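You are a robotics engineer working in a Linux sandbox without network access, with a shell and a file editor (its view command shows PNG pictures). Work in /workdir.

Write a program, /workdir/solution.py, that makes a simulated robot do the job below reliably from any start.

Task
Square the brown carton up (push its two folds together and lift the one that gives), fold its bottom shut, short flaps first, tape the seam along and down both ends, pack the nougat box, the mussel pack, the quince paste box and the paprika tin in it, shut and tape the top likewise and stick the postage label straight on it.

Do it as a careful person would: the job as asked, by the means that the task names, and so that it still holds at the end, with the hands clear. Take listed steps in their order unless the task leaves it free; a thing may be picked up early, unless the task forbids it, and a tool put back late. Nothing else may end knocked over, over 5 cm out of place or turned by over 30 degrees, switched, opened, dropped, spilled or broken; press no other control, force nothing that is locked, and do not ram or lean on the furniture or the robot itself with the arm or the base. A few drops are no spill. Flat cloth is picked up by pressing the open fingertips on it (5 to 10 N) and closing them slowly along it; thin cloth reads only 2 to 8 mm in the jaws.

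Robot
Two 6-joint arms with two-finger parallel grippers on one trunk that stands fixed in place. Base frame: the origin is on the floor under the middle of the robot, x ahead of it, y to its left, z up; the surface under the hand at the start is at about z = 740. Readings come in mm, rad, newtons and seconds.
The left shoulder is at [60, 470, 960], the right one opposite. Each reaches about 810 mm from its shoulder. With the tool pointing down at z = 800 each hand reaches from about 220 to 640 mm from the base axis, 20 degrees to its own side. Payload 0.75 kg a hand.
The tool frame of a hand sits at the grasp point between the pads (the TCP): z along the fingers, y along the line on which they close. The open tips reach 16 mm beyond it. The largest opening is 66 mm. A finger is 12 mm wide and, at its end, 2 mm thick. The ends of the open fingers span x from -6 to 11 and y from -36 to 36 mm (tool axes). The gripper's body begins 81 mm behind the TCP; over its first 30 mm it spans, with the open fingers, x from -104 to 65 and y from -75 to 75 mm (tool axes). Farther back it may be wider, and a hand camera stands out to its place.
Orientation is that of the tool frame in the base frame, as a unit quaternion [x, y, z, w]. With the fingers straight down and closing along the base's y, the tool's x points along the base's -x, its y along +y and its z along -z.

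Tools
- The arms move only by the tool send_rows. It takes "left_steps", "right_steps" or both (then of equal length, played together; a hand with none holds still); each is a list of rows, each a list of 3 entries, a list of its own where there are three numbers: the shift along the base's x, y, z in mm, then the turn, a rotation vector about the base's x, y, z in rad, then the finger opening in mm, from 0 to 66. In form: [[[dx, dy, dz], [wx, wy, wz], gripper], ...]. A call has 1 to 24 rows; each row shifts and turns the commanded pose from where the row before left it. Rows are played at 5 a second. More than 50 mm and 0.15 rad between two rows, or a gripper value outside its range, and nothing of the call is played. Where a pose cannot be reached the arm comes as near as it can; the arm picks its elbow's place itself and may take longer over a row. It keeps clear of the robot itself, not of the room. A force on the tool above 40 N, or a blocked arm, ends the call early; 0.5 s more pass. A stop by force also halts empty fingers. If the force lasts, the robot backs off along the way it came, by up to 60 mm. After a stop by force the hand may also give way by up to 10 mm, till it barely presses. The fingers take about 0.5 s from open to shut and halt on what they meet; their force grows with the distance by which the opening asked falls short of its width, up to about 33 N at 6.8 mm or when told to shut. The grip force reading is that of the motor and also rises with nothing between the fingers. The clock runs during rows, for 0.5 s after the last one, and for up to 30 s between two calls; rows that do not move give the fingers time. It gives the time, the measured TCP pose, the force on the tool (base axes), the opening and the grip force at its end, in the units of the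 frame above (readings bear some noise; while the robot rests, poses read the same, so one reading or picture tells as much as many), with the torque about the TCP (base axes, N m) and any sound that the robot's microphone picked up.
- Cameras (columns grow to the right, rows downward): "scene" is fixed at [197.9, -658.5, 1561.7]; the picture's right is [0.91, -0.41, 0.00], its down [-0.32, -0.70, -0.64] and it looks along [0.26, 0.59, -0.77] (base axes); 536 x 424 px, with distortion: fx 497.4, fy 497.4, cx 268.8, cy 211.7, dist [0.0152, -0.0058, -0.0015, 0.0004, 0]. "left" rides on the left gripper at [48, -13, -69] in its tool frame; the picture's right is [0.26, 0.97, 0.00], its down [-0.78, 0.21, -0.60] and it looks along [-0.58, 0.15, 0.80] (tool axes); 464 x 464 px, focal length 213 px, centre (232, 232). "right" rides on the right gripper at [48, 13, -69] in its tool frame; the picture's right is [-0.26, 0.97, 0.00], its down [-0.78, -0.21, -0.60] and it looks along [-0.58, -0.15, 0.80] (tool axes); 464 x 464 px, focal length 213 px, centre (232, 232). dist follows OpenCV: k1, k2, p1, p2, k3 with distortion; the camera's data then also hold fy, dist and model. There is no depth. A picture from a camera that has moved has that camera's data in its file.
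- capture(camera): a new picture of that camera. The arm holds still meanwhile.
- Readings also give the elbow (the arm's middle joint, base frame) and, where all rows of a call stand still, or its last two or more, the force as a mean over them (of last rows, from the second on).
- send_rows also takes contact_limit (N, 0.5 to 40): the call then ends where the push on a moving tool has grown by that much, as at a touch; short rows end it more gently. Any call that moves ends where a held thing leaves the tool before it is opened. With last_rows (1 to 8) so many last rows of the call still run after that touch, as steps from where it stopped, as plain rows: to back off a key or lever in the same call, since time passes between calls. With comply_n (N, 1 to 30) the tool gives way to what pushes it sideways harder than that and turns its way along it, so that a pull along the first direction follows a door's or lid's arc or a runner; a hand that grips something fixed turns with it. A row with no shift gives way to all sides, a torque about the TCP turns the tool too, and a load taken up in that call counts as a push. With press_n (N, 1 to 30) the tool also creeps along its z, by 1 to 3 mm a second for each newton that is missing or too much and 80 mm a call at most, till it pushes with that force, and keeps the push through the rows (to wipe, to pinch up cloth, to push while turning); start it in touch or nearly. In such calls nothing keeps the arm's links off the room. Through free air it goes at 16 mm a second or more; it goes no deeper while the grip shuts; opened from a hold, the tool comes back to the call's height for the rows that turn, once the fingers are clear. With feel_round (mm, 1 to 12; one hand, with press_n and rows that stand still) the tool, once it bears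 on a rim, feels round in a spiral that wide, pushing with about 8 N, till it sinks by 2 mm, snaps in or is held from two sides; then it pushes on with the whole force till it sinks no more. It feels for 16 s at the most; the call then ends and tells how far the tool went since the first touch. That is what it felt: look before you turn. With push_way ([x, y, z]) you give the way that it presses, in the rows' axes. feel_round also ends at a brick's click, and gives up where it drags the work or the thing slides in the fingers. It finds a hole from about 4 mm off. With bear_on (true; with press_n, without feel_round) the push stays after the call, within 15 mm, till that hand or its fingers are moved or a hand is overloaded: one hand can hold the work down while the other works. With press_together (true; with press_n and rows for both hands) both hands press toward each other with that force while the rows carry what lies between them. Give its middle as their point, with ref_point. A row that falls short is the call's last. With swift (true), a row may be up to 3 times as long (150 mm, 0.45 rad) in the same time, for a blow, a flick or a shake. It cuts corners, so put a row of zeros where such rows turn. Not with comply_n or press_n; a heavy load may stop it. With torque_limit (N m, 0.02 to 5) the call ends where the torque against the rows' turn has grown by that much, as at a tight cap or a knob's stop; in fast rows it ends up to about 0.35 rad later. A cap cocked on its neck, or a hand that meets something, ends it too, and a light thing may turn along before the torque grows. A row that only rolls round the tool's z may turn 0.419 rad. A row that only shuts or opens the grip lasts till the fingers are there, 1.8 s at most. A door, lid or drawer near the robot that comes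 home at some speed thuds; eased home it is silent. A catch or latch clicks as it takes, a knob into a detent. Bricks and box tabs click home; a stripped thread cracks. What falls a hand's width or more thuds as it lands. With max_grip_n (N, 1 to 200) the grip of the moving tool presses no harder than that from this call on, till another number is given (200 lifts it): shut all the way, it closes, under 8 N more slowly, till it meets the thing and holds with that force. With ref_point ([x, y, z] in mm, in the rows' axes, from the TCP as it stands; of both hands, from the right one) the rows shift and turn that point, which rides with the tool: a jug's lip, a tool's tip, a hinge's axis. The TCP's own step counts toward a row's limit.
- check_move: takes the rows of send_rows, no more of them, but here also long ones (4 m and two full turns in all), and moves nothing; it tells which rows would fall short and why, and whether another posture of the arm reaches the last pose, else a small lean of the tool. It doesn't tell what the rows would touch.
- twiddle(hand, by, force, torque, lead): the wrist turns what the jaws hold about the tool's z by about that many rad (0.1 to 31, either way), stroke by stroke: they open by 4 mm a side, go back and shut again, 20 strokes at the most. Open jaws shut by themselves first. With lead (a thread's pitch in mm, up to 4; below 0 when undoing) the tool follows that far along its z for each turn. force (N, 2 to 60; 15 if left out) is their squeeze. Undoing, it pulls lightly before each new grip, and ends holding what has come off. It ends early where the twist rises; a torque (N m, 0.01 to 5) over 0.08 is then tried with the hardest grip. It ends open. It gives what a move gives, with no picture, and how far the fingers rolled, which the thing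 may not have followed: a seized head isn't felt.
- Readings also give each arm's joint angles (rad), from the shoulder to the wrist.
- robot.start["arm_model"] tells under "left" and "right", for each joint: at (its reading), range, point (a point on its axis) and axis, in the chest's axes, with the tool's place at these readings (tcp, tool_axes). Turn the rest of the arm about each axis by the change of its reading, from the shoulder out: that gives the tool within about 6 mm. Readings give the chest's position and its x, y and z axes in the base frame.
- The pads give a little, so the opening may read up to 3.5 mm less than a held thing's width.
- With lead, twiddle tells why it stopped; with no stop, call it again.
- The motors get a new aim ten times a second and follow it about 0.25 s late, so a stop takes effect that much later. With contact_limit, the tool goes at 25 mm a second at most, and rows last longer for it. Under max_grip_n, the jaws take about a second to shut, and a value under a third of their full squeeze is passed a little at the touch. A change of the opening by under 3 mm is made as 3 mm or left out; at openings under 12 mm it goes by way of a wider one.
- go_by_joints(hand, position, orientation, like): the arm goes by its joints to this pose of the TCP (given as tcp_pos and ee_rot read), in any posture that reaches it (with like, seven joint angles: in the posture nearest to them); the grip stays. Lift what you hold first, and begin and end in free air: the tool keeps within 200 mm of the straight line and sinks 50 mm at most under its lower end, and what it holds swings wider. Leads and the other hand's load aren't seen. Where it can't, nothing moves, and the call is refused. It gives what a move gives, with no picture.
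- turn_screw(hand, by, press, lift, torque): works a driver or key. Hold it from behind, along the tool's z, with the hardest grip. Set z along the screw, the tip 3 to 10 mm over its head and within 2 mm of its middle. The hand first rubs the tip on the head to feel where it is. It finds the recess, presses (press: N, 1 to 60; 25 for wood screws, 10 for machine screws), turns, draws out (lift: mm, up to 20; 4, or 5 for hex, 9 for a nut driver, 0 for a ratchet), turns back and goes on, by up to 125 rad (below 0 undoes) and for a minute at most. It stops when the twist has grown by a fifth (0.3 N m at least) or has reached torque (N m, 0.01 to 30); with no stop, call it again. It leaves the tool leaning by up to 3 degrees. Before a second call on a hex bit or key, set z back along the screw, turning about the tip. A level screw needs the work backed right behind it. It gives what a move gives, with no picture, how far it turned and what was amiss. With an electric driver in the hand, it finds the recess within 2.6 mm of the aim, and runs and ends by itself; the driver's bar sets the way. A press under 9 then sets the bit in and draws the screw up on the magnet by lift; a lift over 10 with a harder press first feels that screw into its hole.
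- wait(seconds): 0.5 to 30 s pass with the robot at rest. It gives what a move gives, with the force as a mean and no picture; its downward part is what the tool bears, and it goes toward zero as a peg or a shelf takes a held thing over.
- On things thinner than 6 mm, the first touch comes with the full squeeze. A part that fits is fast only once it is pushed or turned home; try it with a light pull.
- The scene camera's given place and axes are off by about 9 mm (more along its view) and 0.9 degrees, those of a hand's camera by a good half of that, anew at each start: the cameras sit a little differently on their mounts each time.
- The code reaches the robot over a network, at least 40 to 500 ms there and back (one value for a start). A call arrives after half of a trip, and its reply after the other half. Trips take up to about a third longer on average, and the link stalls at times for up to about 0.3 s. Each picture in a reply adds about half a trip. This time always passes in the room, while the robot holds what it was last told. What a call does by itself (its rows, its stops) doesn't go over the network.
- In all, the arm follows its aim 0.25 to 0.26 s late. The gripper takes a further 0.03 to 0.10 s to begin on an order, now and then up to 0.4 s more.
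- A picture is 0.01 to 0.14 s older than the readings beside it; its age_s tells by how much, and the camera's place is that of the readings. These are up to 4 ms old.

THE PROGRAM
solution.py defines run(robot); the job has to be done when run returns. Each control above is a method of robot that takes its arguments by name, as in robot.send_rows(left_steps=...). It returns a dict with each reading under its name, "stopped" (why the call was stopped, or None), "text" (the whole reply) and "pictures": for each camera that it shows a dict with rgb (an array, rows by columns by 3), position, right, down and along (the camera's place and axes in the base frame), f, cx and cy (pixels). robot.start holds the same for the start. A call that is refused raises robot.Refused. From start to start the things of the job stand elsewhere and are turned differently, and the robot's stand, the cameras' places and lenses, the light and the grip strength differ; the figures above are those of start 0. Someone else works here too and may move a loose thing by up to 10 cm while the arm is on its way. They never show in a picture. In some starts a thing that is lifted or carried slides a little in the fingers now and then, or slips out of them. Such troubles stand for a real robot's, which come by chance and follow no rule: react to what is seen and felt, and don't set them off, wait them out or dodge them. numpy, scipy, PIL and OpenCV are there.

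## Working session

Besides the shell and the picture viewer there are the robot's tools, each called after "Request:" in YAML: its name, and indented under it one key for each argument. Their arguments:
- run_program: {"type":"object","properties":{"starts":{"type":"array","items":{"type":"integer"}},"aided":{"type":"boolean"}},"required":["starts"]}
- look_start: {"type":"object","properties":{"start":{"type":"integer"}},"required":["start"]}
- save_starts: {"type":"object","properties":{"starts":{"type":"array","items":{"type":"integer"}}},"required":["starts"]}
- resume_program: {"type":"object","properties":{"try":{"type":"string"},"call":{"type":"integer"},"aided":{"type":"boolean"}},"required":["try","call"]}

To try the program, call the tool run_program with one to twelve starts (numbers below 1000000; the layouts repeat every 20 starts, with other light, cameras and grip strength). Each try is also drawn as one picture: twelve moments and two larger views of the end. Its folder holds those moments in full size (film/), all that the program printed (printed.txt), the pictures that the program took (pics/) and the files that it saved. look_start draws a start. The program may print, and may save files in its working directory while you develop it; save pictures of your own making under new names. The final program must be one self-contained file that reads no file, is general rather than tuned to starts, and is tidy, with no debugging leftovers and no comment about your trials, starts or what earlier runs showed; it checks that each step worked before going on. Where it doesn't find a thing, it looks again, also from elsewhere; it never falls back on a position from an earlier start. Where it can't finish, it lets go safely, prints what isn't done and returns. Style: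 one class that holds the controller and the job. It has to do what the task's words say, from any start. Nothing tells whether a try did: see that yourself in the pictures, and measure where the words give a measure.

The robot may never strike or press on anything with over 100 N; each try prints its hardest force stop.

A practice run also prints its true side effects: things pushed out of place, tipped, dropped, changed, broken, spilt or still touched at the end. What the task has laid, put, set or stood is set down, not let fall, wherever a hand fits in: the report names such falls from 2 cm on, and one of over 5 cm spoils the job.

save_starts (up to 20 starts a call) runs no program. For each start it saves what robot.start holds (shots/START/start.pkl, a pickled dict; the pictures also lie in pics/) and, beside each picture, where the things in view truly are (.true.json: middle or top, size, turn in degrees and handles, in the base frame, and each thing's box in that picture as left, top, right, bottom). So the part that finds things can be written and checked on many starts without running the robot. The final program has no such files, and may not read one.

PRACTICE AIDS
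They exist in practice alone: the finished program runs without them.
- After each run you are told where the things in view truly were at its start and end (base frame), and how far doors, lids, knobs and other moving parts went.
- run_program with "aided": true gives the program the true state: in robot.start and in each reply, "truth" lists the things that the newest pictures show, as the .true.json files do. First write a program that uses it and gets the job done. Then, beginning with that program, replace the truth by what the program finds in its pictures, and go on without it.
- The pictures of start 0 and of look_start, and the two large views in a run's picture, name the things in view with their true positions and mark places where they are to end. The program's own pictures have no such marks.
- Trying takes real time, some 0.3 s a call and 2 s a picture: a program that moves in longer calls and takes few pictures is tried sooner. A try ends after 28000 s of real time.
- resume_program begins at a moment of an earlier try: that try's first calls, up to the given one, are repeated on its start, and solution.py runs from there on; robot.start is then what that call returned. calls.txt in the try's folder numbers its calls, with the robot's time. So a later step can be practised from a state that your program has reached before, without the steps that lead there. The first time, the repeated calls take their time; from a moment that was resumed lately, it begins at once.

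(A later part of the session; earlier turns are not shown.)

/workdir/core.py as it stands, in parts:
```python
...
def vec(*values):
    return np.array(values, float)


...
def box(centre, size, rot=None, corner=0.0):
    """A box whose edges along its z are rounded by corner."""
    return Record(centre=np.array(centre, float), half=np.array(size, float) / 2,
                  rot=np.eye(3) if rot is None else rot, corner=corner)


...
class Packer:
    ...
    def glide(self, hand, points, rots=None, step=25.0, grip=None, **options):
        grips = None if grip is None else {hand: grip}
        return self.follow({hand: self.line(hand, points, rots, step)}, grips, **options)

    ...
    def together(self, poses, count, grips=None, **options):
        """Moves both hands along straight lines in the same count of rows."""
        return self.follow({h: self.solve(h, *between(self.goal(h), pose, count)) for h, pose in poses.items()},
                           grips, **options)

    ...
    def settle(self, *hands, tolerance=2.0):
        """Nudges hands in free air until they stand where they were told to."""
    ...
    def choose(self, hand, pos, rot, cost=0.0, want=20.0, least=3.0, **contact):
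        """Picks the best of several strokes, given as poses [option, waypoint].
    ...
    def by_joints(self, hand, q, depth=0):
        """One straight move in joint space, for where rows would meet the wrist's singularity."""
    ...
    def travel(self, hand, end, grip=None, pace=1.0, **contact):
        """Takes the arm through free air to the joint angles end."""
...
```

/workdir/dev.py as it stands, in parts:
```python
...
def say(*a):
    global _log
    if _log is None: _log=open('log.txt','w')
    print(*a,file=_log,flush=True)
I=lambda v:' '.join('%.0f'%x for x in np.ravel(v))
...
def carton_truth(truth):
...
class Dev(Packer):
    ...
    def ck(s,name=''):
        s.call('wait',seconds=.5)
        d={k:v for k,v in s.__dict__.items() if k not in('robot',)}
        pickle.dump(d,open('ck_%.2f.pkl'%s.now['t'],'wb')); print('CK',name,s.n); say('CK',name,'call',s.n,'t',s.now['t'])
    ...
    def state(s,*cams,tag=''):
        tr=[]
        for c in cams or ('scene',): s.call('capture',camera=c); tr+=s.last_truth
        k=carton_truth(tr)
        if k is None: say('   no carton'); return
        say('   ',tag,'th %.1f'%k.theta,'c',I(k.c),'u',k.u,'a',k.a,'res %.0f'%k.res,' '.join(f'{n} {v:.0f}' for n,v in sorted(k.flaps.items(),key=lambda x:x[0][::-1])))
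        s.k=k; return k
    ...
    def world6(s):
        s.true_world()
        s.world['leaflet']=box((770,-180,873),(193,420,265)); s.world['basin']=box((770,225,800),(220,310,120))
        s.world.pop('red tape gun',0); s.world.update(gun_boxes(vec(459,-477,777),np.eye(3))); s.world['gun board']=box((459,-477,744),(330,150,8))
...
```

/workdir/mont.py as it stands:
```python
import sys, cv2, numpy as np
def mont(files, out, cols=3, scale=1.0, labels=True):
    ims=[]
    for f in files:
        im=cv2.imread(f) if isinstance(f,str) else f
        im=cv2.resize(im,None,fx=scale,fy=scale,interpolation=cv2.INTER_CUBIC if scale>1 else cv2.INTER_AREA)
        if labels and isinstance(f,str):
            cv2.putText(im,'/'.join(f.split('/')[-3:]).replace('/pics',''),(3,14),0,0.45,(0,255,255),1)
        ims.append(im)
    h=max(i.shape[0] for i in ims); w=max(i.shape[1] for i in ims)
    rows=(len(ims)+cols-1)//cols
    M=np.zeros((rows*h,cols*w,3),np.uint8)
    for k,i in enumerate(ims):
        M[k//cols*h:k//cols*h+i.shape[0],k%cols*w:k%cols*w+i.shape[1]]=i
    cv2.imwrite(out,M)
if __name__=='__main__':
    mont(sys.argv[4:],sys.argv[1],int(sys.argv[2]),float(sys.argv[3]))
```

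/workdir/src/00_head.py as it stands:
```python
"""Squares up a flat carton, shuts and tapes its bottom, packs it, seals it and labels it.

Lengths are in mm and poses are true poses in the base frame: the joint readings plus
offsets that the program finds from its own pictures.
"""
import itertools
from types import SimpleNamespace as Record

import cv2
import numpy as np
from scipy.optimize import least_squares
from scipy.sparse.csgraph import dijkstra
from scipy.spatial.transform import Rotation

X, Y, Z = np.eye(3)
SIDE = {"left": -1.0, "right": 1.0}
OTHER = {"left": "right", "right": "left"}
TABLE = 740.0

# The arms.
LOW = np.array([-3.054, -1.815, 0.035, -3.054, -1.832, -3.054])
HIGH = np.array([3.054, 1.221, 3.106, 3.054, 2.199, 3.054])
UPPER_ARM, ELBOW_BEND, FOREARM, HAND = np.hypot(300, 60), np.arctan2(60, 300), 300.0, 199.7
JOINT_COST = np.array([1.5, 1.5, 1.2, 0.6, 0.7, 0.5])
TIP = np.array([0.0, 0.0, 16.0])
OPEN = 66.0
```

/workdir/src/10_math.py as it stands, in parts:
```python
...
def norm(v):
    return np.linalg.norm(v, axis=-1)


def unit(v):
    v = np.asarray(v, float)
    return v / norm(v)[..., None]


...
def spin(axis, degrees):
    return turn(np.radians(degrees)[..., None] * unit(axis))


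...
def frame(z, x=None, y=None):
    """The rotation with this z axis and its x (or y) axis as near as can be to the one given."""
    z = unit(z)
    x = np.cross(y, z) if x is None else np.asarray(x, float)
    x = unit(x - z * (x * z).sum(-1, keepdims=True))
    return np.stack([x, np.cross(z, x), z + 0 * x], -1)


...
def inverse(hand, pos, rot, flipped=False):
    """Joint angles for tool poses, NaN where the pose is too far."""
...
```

```bash
cd /workdir && cat src/20_motion.py
```

```text
class Packer:
    """The arms' controller, the eyes and the job."""

    def __init__(self, robot):
        self.robot = robot
        self.now = robot.start
        self.rng = np.random.default_rng(0)
        self.offset = {h: np.zeros(6) for h in SIDE}
        self.grip = {h: OPEN for h in SIDE}
        self.load = {h: np.zeros((0, 4)) for h in SIDE}
        self.aim, self.slip, self.trim, self.sent = {}, {}, {}, {}
        for hand in SIDE:
            self.restart(hand)
        self.world = {"table": box((600, 0, TABLE - 50), (2000, 2400, 100)),
                      "stand": box((0, 0, 730), (350, 1400, 200))}
        self.setup()

    # ------------------------------------------------------------------ readings

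    def call(self, name, **arguments):
        reply = getattr(self.robot, name)(**arguments)
        if "t" in reply:
            self.now = reply
        return reply

    def reading(self, hand):
        """The joint angles as read, freed of their noise by the steadier reading of the tool's pose."""
        rough = np.delete(np.array(self.now[hand + "_joint angles"], float), 2)
        fine = inverse(hand, *self.read_pose(hand), rough[4] < 0)
        return fine if np.abs(fine - rough).max() < 0.02 else rough

    def read_pose(self, hand):
        return (np.array(self.now[hand + "_tcp_pos"], float),
                Rotation.from_quat(self.now[hand + "_ee_rot"]).as_matrix())

    def joints(self, hand):
        return self.reading(hand) + self.offset[hand]

    def pose(self, hand):
        """Where the tool is."""
        return forward(hand, self.joints(hand))

    def goal(self, hand):
        """Where the tool was last told to be."""
        return forward(hand, self.aim[hand] + self.offset[hand])

    def force(self, hand):
        return np.array(self.now[hand + "_force"], float)

    def gap(self, hand):
        return self.now[hand + "_finger_gap"]

    def restart(self, hand):
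        """Takes over the measured pose as the commanded one, as the robot does after a stop."""
        self.aim[hand] = self.reading(hand)
        sag, friction = joint_drag(hand, self.aim[hand])
        self.slip[hand] = np.clip(sag / friction, -1, 1)
        self.trim[hand] = np.zeros(6)
        self.sent[hand] = self.read_pose(hand)

    # ------------------------------------------------------------------ moving

    def command(self, hand, q):
        """Aims at true joint angles q and gives the angles to command for them."""
        aim = q - self.offset[hand]
        step = aim - self.aim[hand]
        sag, friction = joint_drag(hand, aim)
        self.slip[hand] = np.clip(self.slip[hand] + step / 0.001, -1, 1)
        self.trim[hand] = self.trim[hand] * np.exp(-np.abs(step) / 0.25)
        self.aim[hand] = aim
        return aim - sag + self.slip[hand] * friction + self.trim[hand]

    def follow(self, paths, grips=None, **options):
        """Plays joint paths (one row each entry) of one or both hands; tells whether they ran out."""
        self.grip.update(grips or {})
        rows = {hand: [] for hand in paths}
        for i in range(max(map(len, paths.values()))):
            poses = {h: forward(h, self.command(h, path[min(i, len(path) - 1)])) for h, path in paths.items()}
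            size = max(max(norm(pos - self.sent[h][0]) / 49, norm(rotvec(rot @ self.sent[h][1].T)) / 0.147)
                       for h, (pos, rot) in poses.items())
            for hand, pose in poses.items():
                for pos, rot in zip(*between(self.sent[hand], pose, int(size) + 1)):
                    shift = np.round(pos - self.sent[hand][0], 1)
                    swing = np.round(rotvec(rot @ self.sent[hand][1].T), 3)
                    self.sent[hand] = self.sent[hand][0] + shift, turn(swing) @ self.sent[hand][1]
                    rows[hand].append([shift.tolist(), swing.tolist(), float(self.grip[hand])])
        for first in range(0, len(rows[hand]), 24):
            reply = self.call("send_rows", **{h + "_steps": r[first:first + 24] for h, r in rows.items()}, **options)
            short = [h for h in paths if any(key.startswith(h + " hand out of reach") for key in reply)]
            if reply["stopped"] or short:
                for hand in SIDE if reply["stopped"] else paths:
                    self.restart(hand)
                return False
        return True

    def solve(self, hand, pos, rot):
        """The joint path for a row of tool poses, in the wrist's present posture."""
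        path = inverse(hand, np.asarray(pos, float), rot, self.aim[hand][4] + self.offset[hand][4] < 0)
        if np.isnan(path).any():
            raise RuntimeError(f"the {hand} hand cannot reach")
        return path

    def line(self, hand, points, rots=None, step=25.0, swing=0.1):
        """The joint path along straight lines through TCP points (with rotations, if it turns)."""
        last = self.goal(hand)
        points = np.reshape(points, (-1, 3))
        rots = np.broadcast_to(last[1] if rots is None else rots, (len(points), 3, 3))
        parts = []
        for pose in zip(points, rots):
            count = max(norm(pose[0] - last[0]) / step, norm(rotvec(pose[1] @ last[1].T)) / swing, 1)
            parts.append(self.solve(hand, *between(last, pose, int(np.ceil(count - 1e-6)))))
            last = pose
        return np.concatenate(parts)

    def glide(self, hand, points, rots=None, step=25.0, grip=None, **options):
        grips = None if grip is None else {hand: grip}
        return self.follow({hand: self.line(hand, points, rots, step)}, grips, **options)

    def shift(self, hand, by, **options):
        return self.glide(hand, self.goal(hand)[0] + by, **options)

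    def together(self, poses, count, grips=None, **options):
        """Moves both hands along straight lines in the same count of rows."""
        return self.follow({h: self.solve(h, *between(self.goal(h), pose, count)) for h, pose in poses.items()},
                           grips, **options)

    def set_grip(self, hand, opening, rows=3, **options):
        return self.follow({hand: [self.aim[hand] + self.offset[hand]] * rows}, {hand: opening}, **options)

    def settle(self, *hands, tolerance=2.0):
        """Nudges hands in free air until they stand where they were told to."""
        for _ in range(3):
            paths = {}
            for hand in hands:
                if norm(self.pose(hand)[0] - self.goal(hand)[0]) > tolerance:
                    error = self.reading(hand) - self.aim[hand]
                    error = np.where(np.abs(error) > vec(1.5, 1.5, 2, 4, 4, 6) / 1000, np.clip(error, -0.04, 0.04), 0)
                    way = np.where(error == 0, self.slip[hand], -np.sign(error))
                    # A joint that must turn back is led short, so that it does not overshoot.
                    short = 0.2 * (way - self.slip[hand]) * joint_drag(hand, self.aim[hand])[1]
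                    self.trim[hand], self.slip[hand] = self.trim[hand] - error - short, way
                    paths[hand] = [self.aim[hand] + self.offset[hand]] * 2
            if not paths:
                return
            self.follow(paths)

    # ------------------------------------------------------------------ planning

    def balls(self, hand, q, opening=None):
        """Centres and radii of balls that fill the arm, and how many of them (the first) may touch things."""
        fingers, body = hand_balls(hand, self.grip[hand] if opening is None else opening)
        local = np.vstack([self.load[hand], fingers, body])
        elbow, wrist, pos, rot = links(hand, q)
        part = np.linspace(0, 0.85, 6)[:, None]
        centres = np.concatenate([pos[..., None, :] + local[:, :3] @ np.swapaxes(rot, -1, -2),
                                  elbow[..., None, :] + part * (wrist - elbow)[..., None, :]], -2)
        return centres, np.r_[local[:, 3], np.full(6, 38.0)], len(local) - len(body)

    def clearance(self, hand, q, opening=None, touch=(), ignore=(), other=None):
        """How far the arm stays from everything at each of the joint vectors q.

        The fingers and what they hold may meet the things named in touch. The other arm is taken
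        to stand at the joint angles other, or where it is.
        """
        centres, radii, soft = self.balls(hand, q, opening)
        lowest, highest = centres.reshape(-1, 3).min(0) - 100, centres.reshape(-1, 3).max(0) + 100
        room = np.full(q.shape[:-1], 60.0)
        for name, b in self.world.items():
            span = np.abs(b.rot) @ b.half
            if name.startswith(tuple(ignore)) or (b.centre + span < lowest).any() or (b.centre - span > highest).any():
                continue
            first = soft if name.startswith(tuple(touch)) else 0
            room = np.minimum(room, (box_distance(b, centres[..., first:, :]) - radii[first:]).min(-1))
        if "arm" not in ignore:
            theirs, their_radii, _ = self.balls(OTHER[hand], self.joints(OTHER[hand]) if other is None else other)
            near = ((theirs > lowest - 40) & (theirs < highest + 40)).all(-1)
            if near.any():
                theirs = theirs[near]
                square = (centres ** 2).sum(-1)[..., None] - 2 * centres @ theirs.T + (theirs ** 2).sum(-1)
                apart = np.sqrt(np.maximum(square, 0)) - radii[:, None] - their_radii[near]
                room = np.minimum(room, apart.min((-1, -2)) - 10)
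        return room

    def choose(self, hand, pos, rot, cost=0.0, want=20.0, least=3.0, **contact):
        """Picks the best of several strokes, given as poses [option, waypoint].

        Gives a record with the option's index, its joint angles and its score (lower is better),
        or None if the arm can do none of them with the least clearance.
        """
        pos, rot = np.broadcast_arrays(np.asarray(pos, float)[..., None], rot)
        pos = pos[..., 0]
        count = len(pos)
        q = np.concatenate([inverse(hand, pos, rot, flipped) for flipped in (False, True)])
        read = q - self.offset[hand]
        slack = np.minimum(read - LOW, HIGH - read).min((-1, -2))
        slack = np.minimum(slack, q[..., 2].min(-1) - ELBOW_BEND - 0.2)
        slack = np.minimum(slack, np.abs(read[..., 4]).min(-1) - 0.15)
        jump = np.abs(np.diff(q, axis=1)).max((-1, -2), initial=0)
        score = (np.tile(cost + np.zeros(count), 2) + 10 * np.maximum(0.3 - slack, 0)
                 + 0.3 * np.abs(q[:, 0] - self.joints(hand)) @ JOINT_COST)
        order = [i for i in np.argsort(score) if slack[i] > 0.05 and jump[i] < 1.2]
        best = None
        for first in range(0, len(order), 24):
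            some = np.array(order[first:first + 24])
            if best and score[some[0]] > best.score:
                break
            room = self.clearance(hand, q[some], **contact).min(-1)
            total = np.where(room > least, score[some] + 0.4 * np.maximum(want - room, 0), np.inf)
            k = np.argmin(total)
            if total[k] < (best.score if best else np.inf):
                index = some[k] % count
                best = Record(index=index, q=q[some[k]], score=total[k], room=room[k], pos=pos[index], rot=rot[index])
        return best

    def route(self, hand, start, end, **contact):
        """Joint waypoints from start to end that keep clear of everything."""
        ends = np.array([start, end])
        end_points = forward(hand, ends)[0]
        end_room = np.minimum(self.clearance(hand, ends, **contact), 20) - 3

        def clear(q):
            away = norm(forward(hand, q)[0][:, None] - end_points) + 60 * norm((q[:, None] - ends)[..., 3:])
            return self.clearance(hand, q, **contact) > np.minimum(end_room + 0.2 * away, 25).min(-1)

        def passable(a, b):
            return clear(np.linspace(a, b, int(np.abs(b - a) @ JOINT_COST / 0.07) + 3)).all()

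        if passable(start, end):
            return [end]
        nodes = [start, end]
        for q in ends:
            pos, rot = forward(hand, q)
            ways = [Z, -rot[:, 2], unit(Z - rot[:, 2] + 1e-6), unit(shoulder(hand) + 400 * Z - pos)]
            lifted = pos + np.array([way * far for way in ways for far in (40, 90, 160, 250)])
            nodes += list(inverse(hand, lifted, np.broadcast_to(rot, (len(lifted), 3, 3)), q[4] < 0))
        nodes = np.array([q for q in nodes if not np.isnan(q).any()])
        for spread in (0.15, 0.3, 0.5):
            a, b = (nodes[self.rng.integers(len(nodes), size=90)] for _ in range(2))
            mixed = a + self.rng.random((90, 1)) * (b - a) + self.rng.normal(0, spread, (90, 6))
            mixed[:, 1] -= self.rng.random(90) * 2 * spread
            extra = np.vstack([nodes[2:], mixed])
            read = extra - self.offset[hand]
            extra = extra[((read > LOW + 0.08) & (read < HIGH - 0.08)).all(-1) & (extra[:, 2] > 0.4)]
            nodes = np.vstack([ends, extra[clear(extra)]])
            length = norm((nodes[:, None] - nodes) * JOINT_COST) + 0.15
            length[0, 1] = length[1, 0] = np.inf
            passed = set()
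            for _ in range(150):
                far, before = dijkstra(length + 0.15 * length ** 2, indices=1, return_predecessors=True)
                if np.isinf(far[0]):
                    break
                chain = [0]
                while chain[-1] != 1:
                    chain.append(before[chain[-1]])
                for i, j in zip(chain, chain[1:]):
                    if (i, j) not in passed and not passable(nodes[i], nodes[j]):
                        length[i, j] = length[j, i] = np.inf
                        break
                    passed.add((i, j))
                else:
                    return list(nodes[chain[1:]])
        raise RuntimeError(f"no clear way for the {hand} arm")

    def by_joints(self, hand, q, depth=0):
        """One straight move in joint space, for where rows would meet the wrist's singularity."""
        before = self.aim[hand], self.slip[hand], self.trim[hand]
        command = self.command(hand, q)
        pos, rot = forward(hand, command)
        try:
            reply = self.call("go_by_joints", hand=hand, position=pos.tolist(), like=np.insert(command, 2, 0).tolist(),
                              orientation=Rotation.from_matrix(rot).as_quat().tolist())
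        except self.robot.Refused:
            self.aim[hand], self.slip[hand], self.trim[hand] = before
            middle = (self.aim[hand] + self.offset[hand] + q) / 2
            if abs(middle[4]) < 0.15:
                middle[4] = np.copysign(0.15, middle[4])
            return depth < 3 and self.by_joints(hand, middle, depth + 1) and self.by_joints(hand, q, depth + 1)
        self.sent[hand] = pos, rot
        if reply["stopped"]:
            for h in SIDE:
                self.restart(h)
        return not reply["stopped"]

    def travel(self, hand, end, grip=None, pace=1.0, **contact):
        """Takes the arm through free air to the joint angles end."""
        if grip is not None:
            contact["opening"] = max(grip, self.grip[hand])
            if grip != self.grip[hand] and self.clearance(hand, self.joints(hand), **contact) < 5:
                contact["opening"] = self.grip[hand]
                self.travel(hand, end, None, pace, **contact)
                self.set_grip(hand, grip)
                return
        grips = None if grip is None else {hand: grip}
        for _ in range(3):
            last, path, fine = self.aim[hand] + self.offset[hand], [], True
            for q in self.route(hand, last, end, **contact):
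                wrist = vec(last[4], q[4]) - self.offset[hand][4]
                if wrist[0] * wrist[1] < 0 or np.abs(wrist).min() < 0.14:
                    fine = fine and (not path or self.follow({hand: path}, grips)) and self.by_joints(hand, q)
                    path = []
                else:
                    pos, rot = forward(hand, np.linspace(last, q, 11))
                    rows = max(norm(np.diff(pos, axis=0)).max() * 10 / 45, np.abs(q - last).max() / 0.16,
                               norm(rotvec(rot[1:] @ np.swapaxes(rot[:-1], 1, 2))).max() * 10 / 0.135)
                    path += list(np.linspace(last, q, int(rows / pace) + 2)[1:])
                last = q
            if fine and self.follow({hand: path + [end]}, grips):
                if np.abs(self.joints(hand) - end).max() < 0.1:
                    return
                self.restart(hand)
        raise RuntimeError(f"the {hand} arm was stopped on its way")
```

```bash
cd /workdir && cat dev.py solution.py last.sh build.py
```

```text
import sys, glob, pickle, time, traceback, os
sys.path.insert(0,'/workdir')
import build
exec(compile(build.source(),'/workdir/core.py','exec'))
open('/workdir/core.py','w').write(build.source())
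np.set_printoptions(suppress=True,precision=2,linewidth=200)
DQS={4:{'right':[1.8,.8,-.7,-4.1,-.6,2.3],'left':[.6,.3,-.8,-3.0,1.8,.3]},6:{'right':[.3,-.8,1.2,.3,-2.1,-.6],'left':[.5,.5,-.7,-1.3,.3,-.5]}}
_log=None
def say(*a):
    global _log
    if _log is None: _log=open('log.txt','w')
    print(*a,file=_log,flush=True)
I=lambda v:' '.join('%.0f'%x for x in np.ravel(v))
def tilted(t,az):
    t,az=np.radians(np.broadcast_arrays(t,az)); return np.stack([np.sin(t)*np.cos(az),np.sin(t)*np.sin(az),-np.cos(t)],-1)
def carton_truth(truth):
    T={t['name'].replace('brown carton ',''):t for t in truth}
    ths=[T[n]['now'] if n[0] in 'lr' else 180-T[n]['now'] for n in T if n.endswith(' wall')]
    if not ths: return None
    th=ths[0]; e=vec(np.cos(np.radians(th)),0,np.sin(np.radians(th))); m=vec(e[2],0,-e[0])
    C={'front':-72.5*e-1.85*Z,'back':72.5*e+1.85*Z,'left':-105*X-1.85*m,'right':105*X+1.85*m}
    P,Q=[],[]
    for n,t in T.items():
        w=n.split()
        if n=='brown carton': P.append(C['front']);Q.append(t['centre'])
        elif n.endswith(' wall'): P.append(C[w[0]]);Q.append(t['centre'])
        elif n.endswith(' flap'): P.append(C[w[0]]+Y*(48.5 if w[0] in('front','back') else 45)*(1 if w[1]=='top' else -1));Q.append(t['pivot'])
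    P,Q=np.array(P),np.array(Q,float)
    if len(P)<3: return None
    R=Rotation.align_vectors(Q-Q.mean(0),P-P.mean(0))[0].as_matrix(); c=Q.mean(0)-R@P.mean(0)
    return Record(c=c,u=R[:,0],a=R[:,1],n=R[:,2],theta=th,res=np.abs(P@R.T+c-Q).max(),flaps={n[0]+n.split()[1][0].upper():t['now'] for n,t in T.items() if n.endswith(' flap')})
class Dev(Packer):
    verbose=True
    def __init__(s,robot,start=None):
        s.n=0; s.truth={}; s.last_truth=[]
        Packer.__init__(s,robot); s.take(robot.start)
        if start in DQS: s.offset={h:np.radians(DQS[start][h]) for h in SIDE}
        st=robot.start
        if st['t']>0:
            for f in sorted(glob.glob('/workdir/runs/*/ck_%.2f.pkl'%st['t']))[::-1]:
                d=pickle.load(open(f,'rb'))
                if 'now' in d and all(np.allclose(d['now'][h+'_tcp_pos'],st[h+'_tcp_pos'],atol=.5) for h in SIDE):
                    d.pop('now'); s.__dict__.update(d); say('loaded',f); break
            else: print('NO CHECKPOINT'); raise SystemExit
    def setup(s): pass
    def ck(s,name=''):
        s.call('wait',seconds=.5)
        d={k:v for k,v in s.__dict__.items() if k not in('robot',)}
        pickle.dump(d,open('ck_%.2f.pkl'%s.now['t'],'wb')); print('CK',name,s.n); say('CK',name,'call',s.n,'t',s.now['t'])
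    def take(s,r):
        if r.get('truth'): s.last_truth=r['truth']
        for t in r.get('truth',[]): s.truth[t['name']]=t
    def call(s,name,**kw):
        try: r=Packer.call(s,name,**kw)
        except s.robot.Refused as e: say('  REFUSED',name,e); raise
        s.n+=1
        if name=='capture': s.take(r)
        if r.get('stopped'): say('  STOPPED',r['stopped'][:110])
        for k in r:
            if 'heard' in k or 'out of reach' in k: say('  !',k[:30],r[k])
        return r
    def rep(s,*hs,tag=''):
        out=[]
        for h in hs:
            p,R=s.pose(h); pc,Rc=s.goal(h)
            out.append(f"{h[0]} {I(p)} e {I(p-pc)} F {I(s.force(h))}"+(f" gap {s.gap(h)}" if s.grip[h]<66 else ''))
        say(f"[{s.n}]",tag,' | '.join(out))
    def follow(s,paths,*a,**k):
        r=Packer.follow(s,paths,*a,**k)
        if s.verbose: s.rep(*paths)
        return r
    def state(s,*cams,tag=''):
        tr=[]
        for c in cams or ('scene',): s.call('capture',camera=c); tr+=s.last_truth
        k=carton_truth(tr)
        if k is None: say('   no carton'); return
        say('   ',tag,'th %.1f'%k.theta,'c',I(k.c),'u',k.u,'a',k.a,'res %.0f'%k.res,' '.join(f'{n} {v:.0f}' for n,v in sorted(k.flaps.items(),key=lambda x:x[0][::-1])))
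        s.k=k; return k
    def true_world(s):
        for n,t in s.truth.items():
            if 'size' in t and 'centre' in t and 'carton' not in n and 'label'!=n[-5:]: s.world[n]=box(t['centre'],t['size'],spin(Z,t['yaw']))
    def world6(s):
        s.true_world()
        s.world['leaflet']=box((770,-180,873),(193,420,265)); s.world['basin']=box((770,225,800),(220,310,120))
        s.world.pop('red tape gun',0); s.world.update(gun_boxes(vec(459,-477,777),np.eye(3))); s.world['gun board']=box((459,-477,744),(330,150,8))
    def tube(s,k):
        e=k.u*np.cos(np.radians(k.theta))+k.n*np.sin(np.radians(k.theta))
        s.world['carton']=box(k.c,(218+145*abs(e@k.u),244,145*(e@k.n)+8),np.column_stack([k.u,k.a,k.n]))
exec(open('/workdir/dev.py').read())
def run(robot):
    d=Dev(robot,6); d.world6(); k=d.state(); d.tube(k); u=unit(k.u*[1,1,0])
    for h in SIDE: d.by_joints(h,inverse(h,vec(350,-200*SIDE[h],1000),frame(-Z,x=-X)))
    c0=k.c*[1,1,0]+753*Z; c1=vec(385,-165,753)
    ps=lambda s,f: c0+(c1-c0)*f+s*(spin(Z,-90-12*f)@X)
    S={}
    for h,s in (('left',-110),('right',70)):
        t,az,ro=[x.ravel() for x in np.meshgrid([5,20,35,45],np.arange(0,360,30),np.arange(0,360,45))]
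        R=(frame(tilted(t,az),x=-X)@spin(Z,ro))[:,None]; P=np.array([ps(s,0)+50*Z,ps(s,0),ps(s,1)])-R@TIP
        b=S[h]=d.choose(h,P,R,cost=t/20,opening=0,touch=('table','carton'))
        d.travel(h,b.q[0],grip=0)
    d.settle(*SIDE)
    d.together({h:(b.pos[1]-6*Z,b.rot[1]) for h,b in S.items()},5)
    d.together({h:(b.pos[2]-6*Z,b.rot[1]) for h,b in S.items()},8)
    d.together({h:(b.pos[2]+60*Z,b.rot[1]) for h,b in S.items()},4)
    k=d.state(); d.tube(k); u=unit(k.u*[1,1,0]); A=(k.c-u*177.5)*[1,1,0]+740*Z; C=A+355*u
    def side(h,p,t):
        w=u*-SIDE[h]; R=frame(w*np.sin(np.radians(t))-Z*np.cos(np.radians(t)),x=-w); return p-R@vec(-6,0,16),R
    L=lambda p,t=27:side('left',p,t); R=lambda p,t=30:side('right',p,t)
    for h,(p,r) in (('left',L(A-14*u+45*Z)),('right',R(C+10*u+45*Z))):
        b=d.choose(h,p[None,None],r,least=-50); d.travel(h,b.q[0],grip=66)
    d.settle(*SIDE)
    d.together({'left':L(A-14*u+0*Z),'right':R(C+10*u+9*Z)},6); d.settle('right',tolerance=.8)
    A=A-12*u; C=C-12*u
    d.glide('right',*R(C-14*u+9*Z),step=5)
    def arc(th,push,move,r=145): th=np.radians(th); c=vec(210+r*np.cos(th),r*np.sin(th)); c*=1-push/norm(c); return A+u*(move+c[0])+Z*(c[1]+4)
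    d.glide('right',*R(arc(9,20,0)),step=5); d.state()
    d.glide('right',*R(arc(14,28,0)),step=4); d.state()
    for th,push,move,tl,tr in ((28,18,0,27,28),(42,10,10,32,25),(55,6,30,38,22),(70,4,55,44,20),(85,2,70,50,20),(98,0,75,52,20)):
        d.together({'left':L(A+u*move+(12*np.sin(np.radians(tl))+2)*Z,tl),'right':R(arc(th,push,move),tr)},6); d.state()
    say(d.last_truth)
    d.together({'left':L(A+u*70+12*Z,50),'right':R(arc(75,-8,75),20)},8); d.state()
    d.together({'left':L(A+u*55+15*Z,48),'right':R(arc(55,-25,75)+20*Z,20)},8); d.state()
    d.together({'left':L(A+u*10+100*Z,45),'right':R(arc(55,-35,75)+80*Z,20)},5); d.state()
    d.ck('open')
#!/bin/bash
# usage: last.sh [cols scale glob]  -> prints log of newest run, montage of its pictures in v/a.png
R=${R:-$(ls -d /workdir/runs/*/ | sort | tail -1)}; echo $R; grep -v '^\[{' $R/log.txt | cut -c1-${W:-170} | tail -${N:-80}
cd $R/pics; F=$(ls ${3:-*.png} | grep -v ^000_ | tail -${M:-12}); [ -n "$F" ] && python3 /workdir/mont.py /workdir/v/a.png ${1:-4} ${2:-0.8} $F
import glob,sys
def source(): return '\n'.join(open(f).read().rstrip('\n')+'\n' for f in sorted(glob.glob('/workdir/src/*.py')))
if __name__=='__main__':
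    open(sys.argv[1] if len(sys.argv)>1 else '/workdir/core.py','w').write(source())
```

View /workdir/start0/pics/000_scene.png

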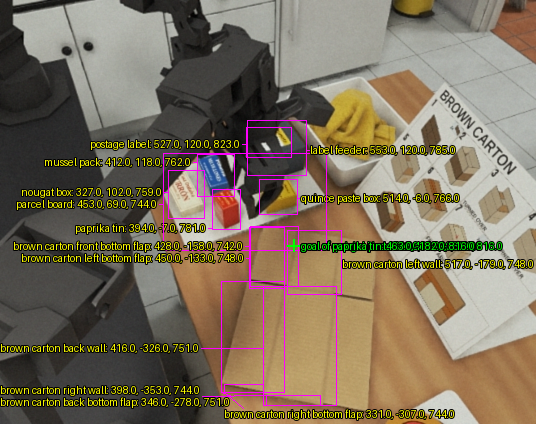

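```bash
cd /workdir && grep 'th ' runs/035_start6/log.txt | cut -c1-200; ls runs/035_start6 runs/035_start6/pics | head -50; cat shots/6/*scene.true.json | head -c 6000
```

```text
     th 2.0 c 431 -200 746 u [ 0. -1.  0.] a [1. 0. 0.] res 1 bB 0 fB 0 lB 0 fT 0 lT 0
     th 2.0 c 394 -169 746 u [-0.16 -0.99  0.  ] a [ 0.99 -0.16 -0.  ] res 1 bB 0 fB 0 lB 0 bT 0 fT 0 lT 0
     th 3.1 c 400 -146 753 u [-0.16 -0.99  0.02] a [ 0.99 -0.16  0.01] res 1 bB 0 fB 0 lB 0 bT 0 fT 0 lT 0
     th 10.8 c 400 -145 758 u [-0.15 -0.99 -0.01] a [ 0.99 -0.15  0.01] res 1 bB 0 fB 1 lB 0 bT 0 fT 0 lT 0
     th 19.6 c 397 -137 776 u [-0.16 -0.99  0.03] a [ 0.99 -0.16  0.  ] res 1 bB 0 fB 1 lB 0 bT 0 fT 0 lT 0
     th 31.3 c 397 -141 791 u [-0.16 -0.99  0.04] a [ 0.99 -0.16  0.01] res 1 bB 0 lB 0 rB 0 bT 0 fT 0 lT 0 rT -0
     th 49.7 c 394 -152 804 u [-0.16 -0.99  0.  ] a [ 0.99 -0.16 -0.  ] res 1 bB 0 lB 0 rB 0 bT 0 fT 0 lT 0 rT -0
     th 66.4 c 393 -162 813 u [-0.16 -0.99 -0.02] a [ 0.99 -0.16  0.  ] res 1 bB 0 lB 0 rB 0 bT 0 fT 0 lT 0 rT -0
     th 82.3 c 392 -159 818 u [-0.16 -0.99 -0.03] a [ 0.99 -0.16  0.  ] res 1 lB 0 rB 0 bT 0 fT 0 lT 0 rT -0
     th 95.8 c 393 -147 820 u [-0.17 -0.98 -0.04] a [ 0.99 -0.17  0.  ] res 1 lB 0 rB 0 bT 0 fT 0 lT 0 rT -0
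     th 36.6 c 382 -209 788 u [-0.15 -0.99 -0.02] a [ 0.99 -0.15 -0.  ] res 1 bB 0 fB 1 lB 0 bT 0 fT 0 lT 0
     th 36.5 c 382 -208 787 u [-0.15 -0.99  0.  ] a [ 0.99 -0.15  0.  ] res 1 bB 0 fB 1 lB 0 rB 0 bT 0 fT 0 lT 0
     th 36.5 c 382 -208 787 u [-0.15 -0.99  0.  ] a [ 0.99 -0.15 -0.  ] res 1 bB 0 lB 0 rB 0 bT 0 lT 0 rT -0
runs/035_start6:
calls.txt
ck_51.70.pkl
film
film.png
log.txt
pics
printed.txt
solution.py

runs/035_start6/pics:
000_left.json
000_left.png
000_right.json
000_right.png
000_scene.json
000_scene.png
001_scene.json
001_scene.png
012_scene.json
012_scene.png
024_scene.json
024_scene.png
026_scene.json
026_scene.png
028_scene.json
028_scene.png
030_scene.json
030_scene.png
032_scene.json
032_scene.png
034_scene.json
034_scene.png
036_scene.json
036_scene.png
038_scene.json
038_scene.png
040_scene.json
040_scene.png
042_scene.json
042_scene.png
044_scene.json
044_scene.pngcat: 'shots/6/*scene.true.json': No such file or directory
```

```bash
cd /workdir && tail -22 runs/035_start6/log.txt | cut -c1-200 | grep -v '^\[{'; grep '^\[{' runs/035_start6/log.txt | python3 -c "
import sys
for t in eval(sys.stdin.read()): print(t)
" | cut -c1-330; R=/workdir/runs/035_start6 M=6 N=1 ./last.sh 3 0.9
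```

```text
[21]  r 371 -329 783 e 1 -15 -4 F -4 -20 -6
     th 10.8 c 400 -145 758 u [-0.15 -0.99 -0.01] a [ 0.99 -0.15  0.01] res 1 bB 0 fB 1 lB 0 bT 0 fT 0 lT 0
[23]  l 435 40 758 e 8 10 -1 F -2 9 -6 | r 371 -317 818 e 0 -6 -2 F -2 -7 -8
     th 19.6 c 397 -137 776 u [-0.16 -0.99  0.03] a [ 0.99 -0.16  0.  ] res 1 bB 0 fB 1 lB 0 bT 0 fT 0 lT 0
[25]  l 434 30 758 e 8 9 -1 F 3 6 8 | r 371 -313 849 e -0 -4 -1 F -1 -6 -8
     th 31.3 c 397 -141 791 u [-0.16 -0.99  0.04] a [ 0.99 -0.16  0.01] res 1 bB 0 lB 0 rB 0 bT 0 fT 0 lT 0 rT -0
[27]  l 428 7 758 e 5 5 -1 F -6 12 6 | r 372 -310 873 e 1 -3 -0 F -1 -3 -8
     th 49.7 c 394 -152 804 u [-0.16 -0.99  0.  ] a [ 0.99 -0.16 -0.  ] res 1 bB 0 lB 0 rB 0 bT 0 fT 0 lT 0 rT -0
[29]  l 424 -17 758 e 6 4 -0 F -9 13 8 | r 373 -303 891 e 0 -3 -1 F -0 -3 -8
     th 66.4 c 393 -162 813 u [-0.16 -0.99 -0.02] a [ 0.99 -0.16  0.  ] res 1 bB 0 lB 0 rB 0 bT 0 fT 0 lT 0 rT -0
[31]  l 421 -32 757 e 5 4 0 F -10 14 7 | r 376 -283 901 e 0 -3 0 F -8 -6 1
     th 82.3 c 392 -159 818 u [-0.16 -0.99 -0.03] a [ 0.99 -0.16  0.  ] res 1 lB 0 rB 0 bT 0 fT 0 lT 0 rT -0
[33]  l 421 -36 757 e 5 4 0 F -8 13 9 | r 381 -256 903 e 1 -1 3 F -6 -6 7
     th 95.8 c 393 -147 820 u [-0.17 -0.98 -0.04] a [ 0.99 -0.17  0.  ] res 1 lB 0 rB 0 bT 0 fT 0 lT 0 rT -0
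[35]  l 417 -34 757 e 0 1 -1 F 13 -10 -9 | r 368 -318 901 e -1 0 -0 F 10 3 -4
     th 36.6 c 382 -209 788 u [-0.15 -0.99 -0.02] a [ 0.99 -0.15 -0.  ] res 1 bB 0 fB 1 lB 0 bT 0 fT 0 lT 0
[37]  l 419 -19 759 e 1 2 -2 F 10 -10 -9 | r 359 -380 905 e 0 -0 -0 F 9 2 -3
     th 36.5 c 382 -208 787 u [-0.15 -0.99  0.  ] a [ 0.99 -0.15  0.  ] res 1 bB 0 fB 1 lB 0 rB 0 bT 0 fT 0 lT 0
[39]  l 426 23 846 e 1 0 -1 F 10 -10 -6 | r 358 -390 968 e 0 -1 -1 F 1 1 -6
     th 36.5 c 382 -208 787 u [-0.15 -0.99  0.  ] a [ 0.99 -0.15 -0.  ] res 1 bB 0 lB 0 rB 0 bT 0 lT 0 rT -0
CK open call 41 t 51.7
{'name': 'brown carton', 'centre': [393.0, -152.0, 746.0], 'size': [210.0, 96.0, 4.0], 'yaw': -100.0, 'tilt': 2, 'foot_top_z': [740.0, 751.0]}
{'name': 'nougat box', 'centre': [572.0, 200.0, 759.0], 'size': [135.0, 52.0, 22.0], 'yaw': 87.0, 'tilt': 0, 'foot_top_z': [748.0, 770.0]}
{'name': 'brown carton inside', 'top': [351.0, -147.0, 820.0], 'size': [198.0, 133.0], 'yaw': -100.0}
{'name': 'mussel pack', 'centre': [486.0, 193.0, 762.0], 'size': [100.0, 56.0, 28.0], 'yaw': 82.0, 'tilt': 0, 'foot_top_z': [748.0, 776.0]}
{'name': 'quince paste box', 'centre': [398.0, 326.0, 766.0], 'size': [50.0, 70.0, 36.0], 'yaw': 81.0, 'tilt': 0, 'foot_top_z': [748.0, 784.0]}
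{'name': 'paprika tin', 'centre': [518.0, 315.0, 781.0], 'size': [48.0, 38.0, 66.0], 'yaw': 91.0, 'tilt': 0, 'foot_top_z': [748.0, 814.0]}
{'name': 'postage label', 'centre': [372.0, 203.0, 823.0], 'size': [76.0, 114.0, 0.0], 'yaw': 85.0, 'tilt': 0, 'foot_top_z': [822.0, 824.0]}
{'name': 'brown carton left wall', 'centre': [412.0, -42.0, 824.0], 'moves': 'turns', 'axis': [-0.99, 0.17, 0.0], 'pivot': [412.0, -39.0, 896.0], 'now': 95.8, 'shut_open': [90.0, 0.0]}
{'name': 'brown carton right wall', 'centre': [375.0, -253.0, 816.0], 'moves': 'turns', 'axis': [-0.99, 0.17, 0.0], 'pivot': [375.0, -255.0, 743.0], 'now': 95.8, 'shut_open': [90.0, 0.0]}
{'name': 'brown carton left top flap', 'centre': [492.0, -56.0, 824.0], 'handles': [[520.0, -61.0, 824.0]], 'moves': 'turns', 'axis': [-0.01, -0.06, -1.0], 'pivot': [455.0, -50.0, 824.0], 'now': 0.0, 'shut_open': [90.0, 0.0]}
{'name': 'brown carton left bottom flap', 'centre': [331.0, -28.0, 824.0], 'handles': [[304.0, -22.0, 847.0]], 'moves': 'turns', 'axis': [0.01, 0.06, 1.0], 'pivot': [368.0, -35.0, 824.0], 'now': 0.0, 'shut_open': [90.0, 0.0]}
{'name': 'brown carton back wall', 'centre': [394.0, -143.0, 894.0], 'moves': 'turns', 'axis': [-0.99, 0.17, 0.0], 'pivot': [377.0, -246.0, 888.0], 'now': 84.2, 'shut_open': [90.0, 0.0]}
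{'name': 'brown carton right top flap', 'centre': [455.0, -266.0, 816.0], 'handles': [[484.0, -271.0, 816.0]], 'moves': 'turns', 'axis': [0.01, 0.06, 1.0], 'pivot': [419.0, -260.0, 816.0], 'now': -0.0, 'shut_open': [90.0, 0.0]}
{'name': 'brown carton right bottom flap', 'centre': [295.0, -239.0, 816.0], 'handles': [[267.0, -235.0, 793.0]], 'moves': 'turns', 'axis': [-0.01, -0.06, -1.0], 'pivot': [332.0, -245.0, 816.0], 'now': 0.1, 'shut_open': [90.0, 0.0]}
{'name': 'brown carton back top flap', 'centre': [478.0, -157.0, 894.0], 'handles': [[506.0, -162.0, 894.0]], 'moves': 'turns', 'axis': [0.17, 0.98, 0.04], 'pivot': [442.0, -151.0, 894.0], 'now': 0.0, 'shut_open': [90.0, 0.0]}
{'name': 'brown carton front top flap', 'centre': [477.0, -166.0, 746.0], 'handles': [[505.0, -171.0, 746.0]], 'moves': 'turns', 'axis': [-0.17, -0.98, -0.04], 'pivot': [440.0, -160.0, 746.0], 'now': 0.0, 'shut_open': [90.0, 0.0]}
/workdir/runs/035_start6
CK open call 41 t 51.7
```

View /workdir/v/a.png

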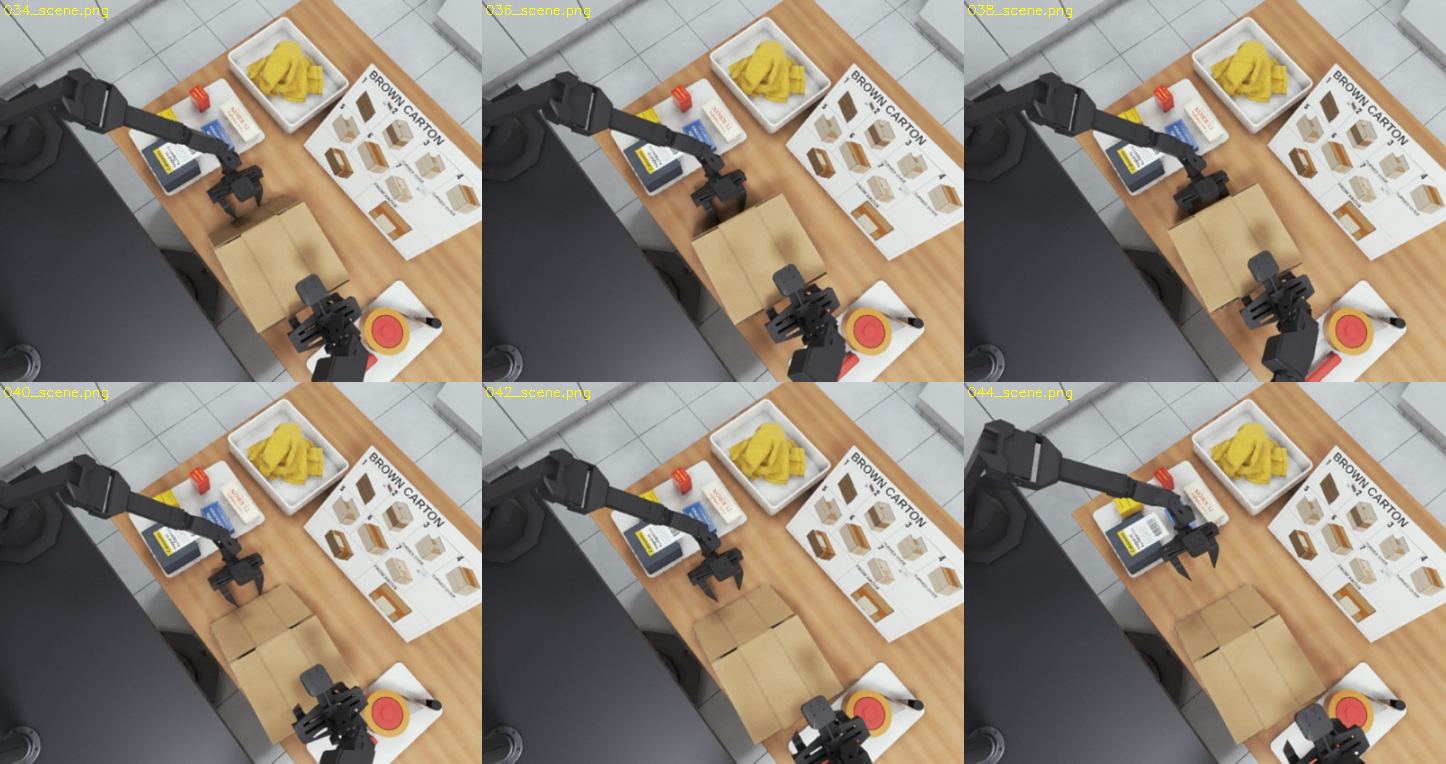

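```bash
cd /workdir && cat >> src/00_head.py <<'EOF'

# The carton: its inner size, its flaps and its board. Walls go front, right, back, left; ends go bottom, top.
LENGTH, WIDTH, FLAP, BOARD = 210.0, 145.0, 73.0, 3.7
FRONT, RIGHT, BACK, LEFT = range(4)
BOTTOM, TOP = range(2)
HINGE = (48.5, 45.0, 48.5, 45.0)
EOF
cat > src/15_carton.py <<'EOF'

def tilted(tilt, azimuth):
    """The direction that leans from straight down by tilt toward azimuth (degrees)."""
    t, a = np.radians(np.broadcast_arrays(tilt, azimuth))
    return np.stack([np.sin(t) * np.cos(a), np.sin(t) * np.sin(a), -np.cos(t)], -1)


def grid(*axes):
    return [values.ravel() for values in np.meshgrid(*axes, indexing="ij")]


def changed(record, **changes):
    return Record(**{**vars(record), **changes})


def wall(carton, index):
    """A wall's inner middle, its direction round the carton, its outward normal and its length.

    The carton's x runs along the front wall and its y from the bottom to the top; its angle is
    that of the fold between the front and the left wall, near 0 when flat and 90 when square.
    """
    u, axis, n = carton.rot.T
    e = u * np.cos(np.radians(carton.angle)) + n * np.sin(np.radians(carton.angle))
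    along, middle, length = [(u, -e * WIDTH, LENGTH), (e, u * LENGTH, WIDTH),
                             (-u, e * WIDTH, LENGTH), (-e, -u * LENGTH, WIDTH)][index]
    return Record(middle=carton.pos + middle / 2, along=along, out=np.cross(axis, along), length=length)


def flap(carton, end, index, angle=None):
    """A flap's hinge, the way from there to its edge and its outward normal, folded in by angle."""
    w, up = wall(carton, index), carton.rot[:, 1] * (2 * end - 1)
    angle = np.radians(carton.flaps[end, index] if angle is None else angle)
    return Record(hinge=w.middle + HINGE[index] * up, along=w.along, length=w.length - 4,
                  way=up * np.cos(angle) - w.out * np.sin(angle), out=w.out * np.cos(angle) + up * np.sin(angle))


def carton_boxes(carton):
    boxes = {}
    for index in range(4):
        w = wall(carton, index)
        boxes[f"carton wall {index}"] = box(w.middle + w.out * BOARD / 2, (w.length, 2 * HINGE[index], BOARD),
                                            frame(w.out, x=w.along))
        for end in (BOTTOM, TOP):
            f = flap(carton, end, index)
            boxes[f"carton flap {end}{index}"] = box(f.hinge + f.way * FLAP / 2 + f.out * BOARD / 2,
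                                                     (f.length, FLAP, BOARD), frame(f.out, x=f.along))
    return boxes
EOF
python3 - <<'EOF'
import re
s=open('/workdir/dev.py').read()
s=s.replace('''def tilted(t,az):
    t,az=np.radians(np.broadcast_arrays(t,az)); return np.stack([np.sin(t)*np.cos(az),np.sin(t)*np.sin(az),-np.cos(t)],-1)
''','')
s=s.replace('''    if not ths: return None
    th=ths[0];''','''    if not ths and old is None: return None
    th=ths[0] if ths else old.angle;''').replace('def carton_truth(truth):','def carton_truth(truth,old=None):')
s=s.replace('''    return Record(c=c,u=R[:,0],a=R[:,1],n=R[:,2],theta=th,res=np.abs(P@R.T+c-Q).max(),flaps={n[0]+n.split()[1][0].upper():t['now'] for n,t in T.items() if n.endswith(' flap')})''',
'''    F=np.zeros((2,4)) if old is None else old.flaps.copy(); seen=np.zeros((2,4),bool)
    for n,t in T.items():
        if n.endswith(' flap'): ij=int(n.split()[1]=='top'),'frbl'.index(n[0]); F[ij]=t['now']; seen[ij]=True
    return Record(pos=c,rot=R,angle=th,flaps=F,seen=seen,res=np.abs(P@R.T+c-Q).max())''')
a=s.index('        k=carton_truth(tr)'); b=s.index('    def true_world')
s=s[:a]+'''        k=carton_truth(tr,getattr(s,'k',None))
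        if k is None: say('   no carton'); return s.k
        say('   ',tag,'th %.1f'%k.angle,'c',I(k.pos),'u',k.rot[:,0],'a',k.rot[:,1],' | '.join(' '.join('%.0f'%v if ok else '.' for v,ok in zip(*r)) for r in zip(k.flaps,k.seen)))
        s.k=k; s.world.update(carton_boxes(k)); return k
'''+s[b:]
s=s[:s.index('    def tube')]
open('/workdir/dev.py','w').write(s)
EOF
cat > st1.py <<'EOF'
def square(d):
    d.world6(); k=d.state(); u=unit(k.rot[:,0]*[1,1,0]); d.verbose=False
    for h in SIDE: d.by_joints(h,inverse(h,vec(350,-200*SIDE[h],1000),frame(-Z,x=-X)))
    c0=k.pos*[1,1,0]+753*Z; c1=vec(405,-165,753)
    ps=lambda s,f: c0+(c1-c0)*f+s*(spin(Z,-90-12*f)@X)
    S={}
    for h,s in (('left',-110),('right',70)):
        t,az,ro=grid([5,20,35,45],np.arange(0,360,30),np.arange(0,360,45))
        R=(frame(tilted(t,az),x=-X)@spin(Z,ro))[:,None]; P=np.array([ps(s,0)+50*Z,ps(s,0),ps(s,1)])-R@TIP
        b=S[h]=d.choose(h,P,R,cost=t/20,opening=0,touch=('table','carton'))
        d.travel(h,b.q[0],grip=0)
    d.settle(*SIDE)
    d.together({h:(b.pos[1]-6*Z,b.rot[1]) for h,b in S.items()},5)
    d.together({h:(b.pos[2]-6*Z,b.rot[1]) for h,b in S.items()},8)
    d.together({h:(b.pos[2]+60*Z,b.rot[1]) for h,b in S.items()},4)
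    k=d.state(); u=unit(k.rot[:,0]*[1,1,0]); A=(k.pos-u*177.5)*[1,1,0]+740*Z; C=A+355*u
    def side(h,p,t):
        w=u*-SIDE[h]; R=frame(w*np.sin(np.radians(t))-Z*np.cos(np.radians(t)),x=-w); return p-R@vec(-6,0,16),R
    L=lambda p,t=27:side('left',p,t); R=lambda p,t=30:side('right',p,t)
    for h,(p,r) in (('left',L(A-14*u+45*Z)),('right',R(C+10*u+45*Z))):
        b=d.choose(h,p[None,None],r,least=-50); d.travel(h,b.q[0],grip=66)
    d.settle(*SIDE); d.verbose=True
    d.together({'left':L(A-14*u+0*Z),'right':R(C+10*u+9*Z)},6); d.settle('right',tolerance=.8)
    A=A-12*u; C=C-12*u
    d.glide('right',*R(C-14*u+9*Z),step=5)
    def arc(th,push,move,drop=0,r=145): th=np.radians(th); c=vec(210+r*np.cos(th),r*np.sin(th)); c*=1-push/norm(c); return A+u*(move+c[0])+Z*(c[1]+4-drop)
    d.glide('right',*R(arc(9,20,0)),step=5)
    d.glide('right',*R(arc(14,28,0)),step=4); d.state()
    for th,push,move,tl,tr,drop in ((28,18,0,27,28,0),(42,10,10,32,25,0),(55,6,30,38,22,2),(70,4,55,44,20,12),(85,2,70,50,20,22),(102,0,75,55,20,22)):
        d.together({'left':L(A+u*move+(12*np.sin(np.radians(tl))+2)*Z,tl),'right':R(arc(th,push,move,drop),tr)},5)
    d.state()
    for th,drop in ((85,25),(70,25),(50,20)):
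        d.together({'left':L(A+u*72+12*Z,52),'right':R(arc(th,0,75,drop),20)},6); d.state()
    d.together({'left':L(A+u*10+100*Z,45),'right':R(arc(50,-25,75)+60*Z,20)},5); d.state()
    d.ck('open')
EOF
cat > solution.py <<'EOF'
exec(open('/workdir/dev.py').read()); exec(open('/workdir/st1.py').read())
def run(robot):
    d=Dev(robot,6); square(d)
EOF
python3 -c "exec(open('/workdir/solution.py').read())"
```

```text
(no output)
```

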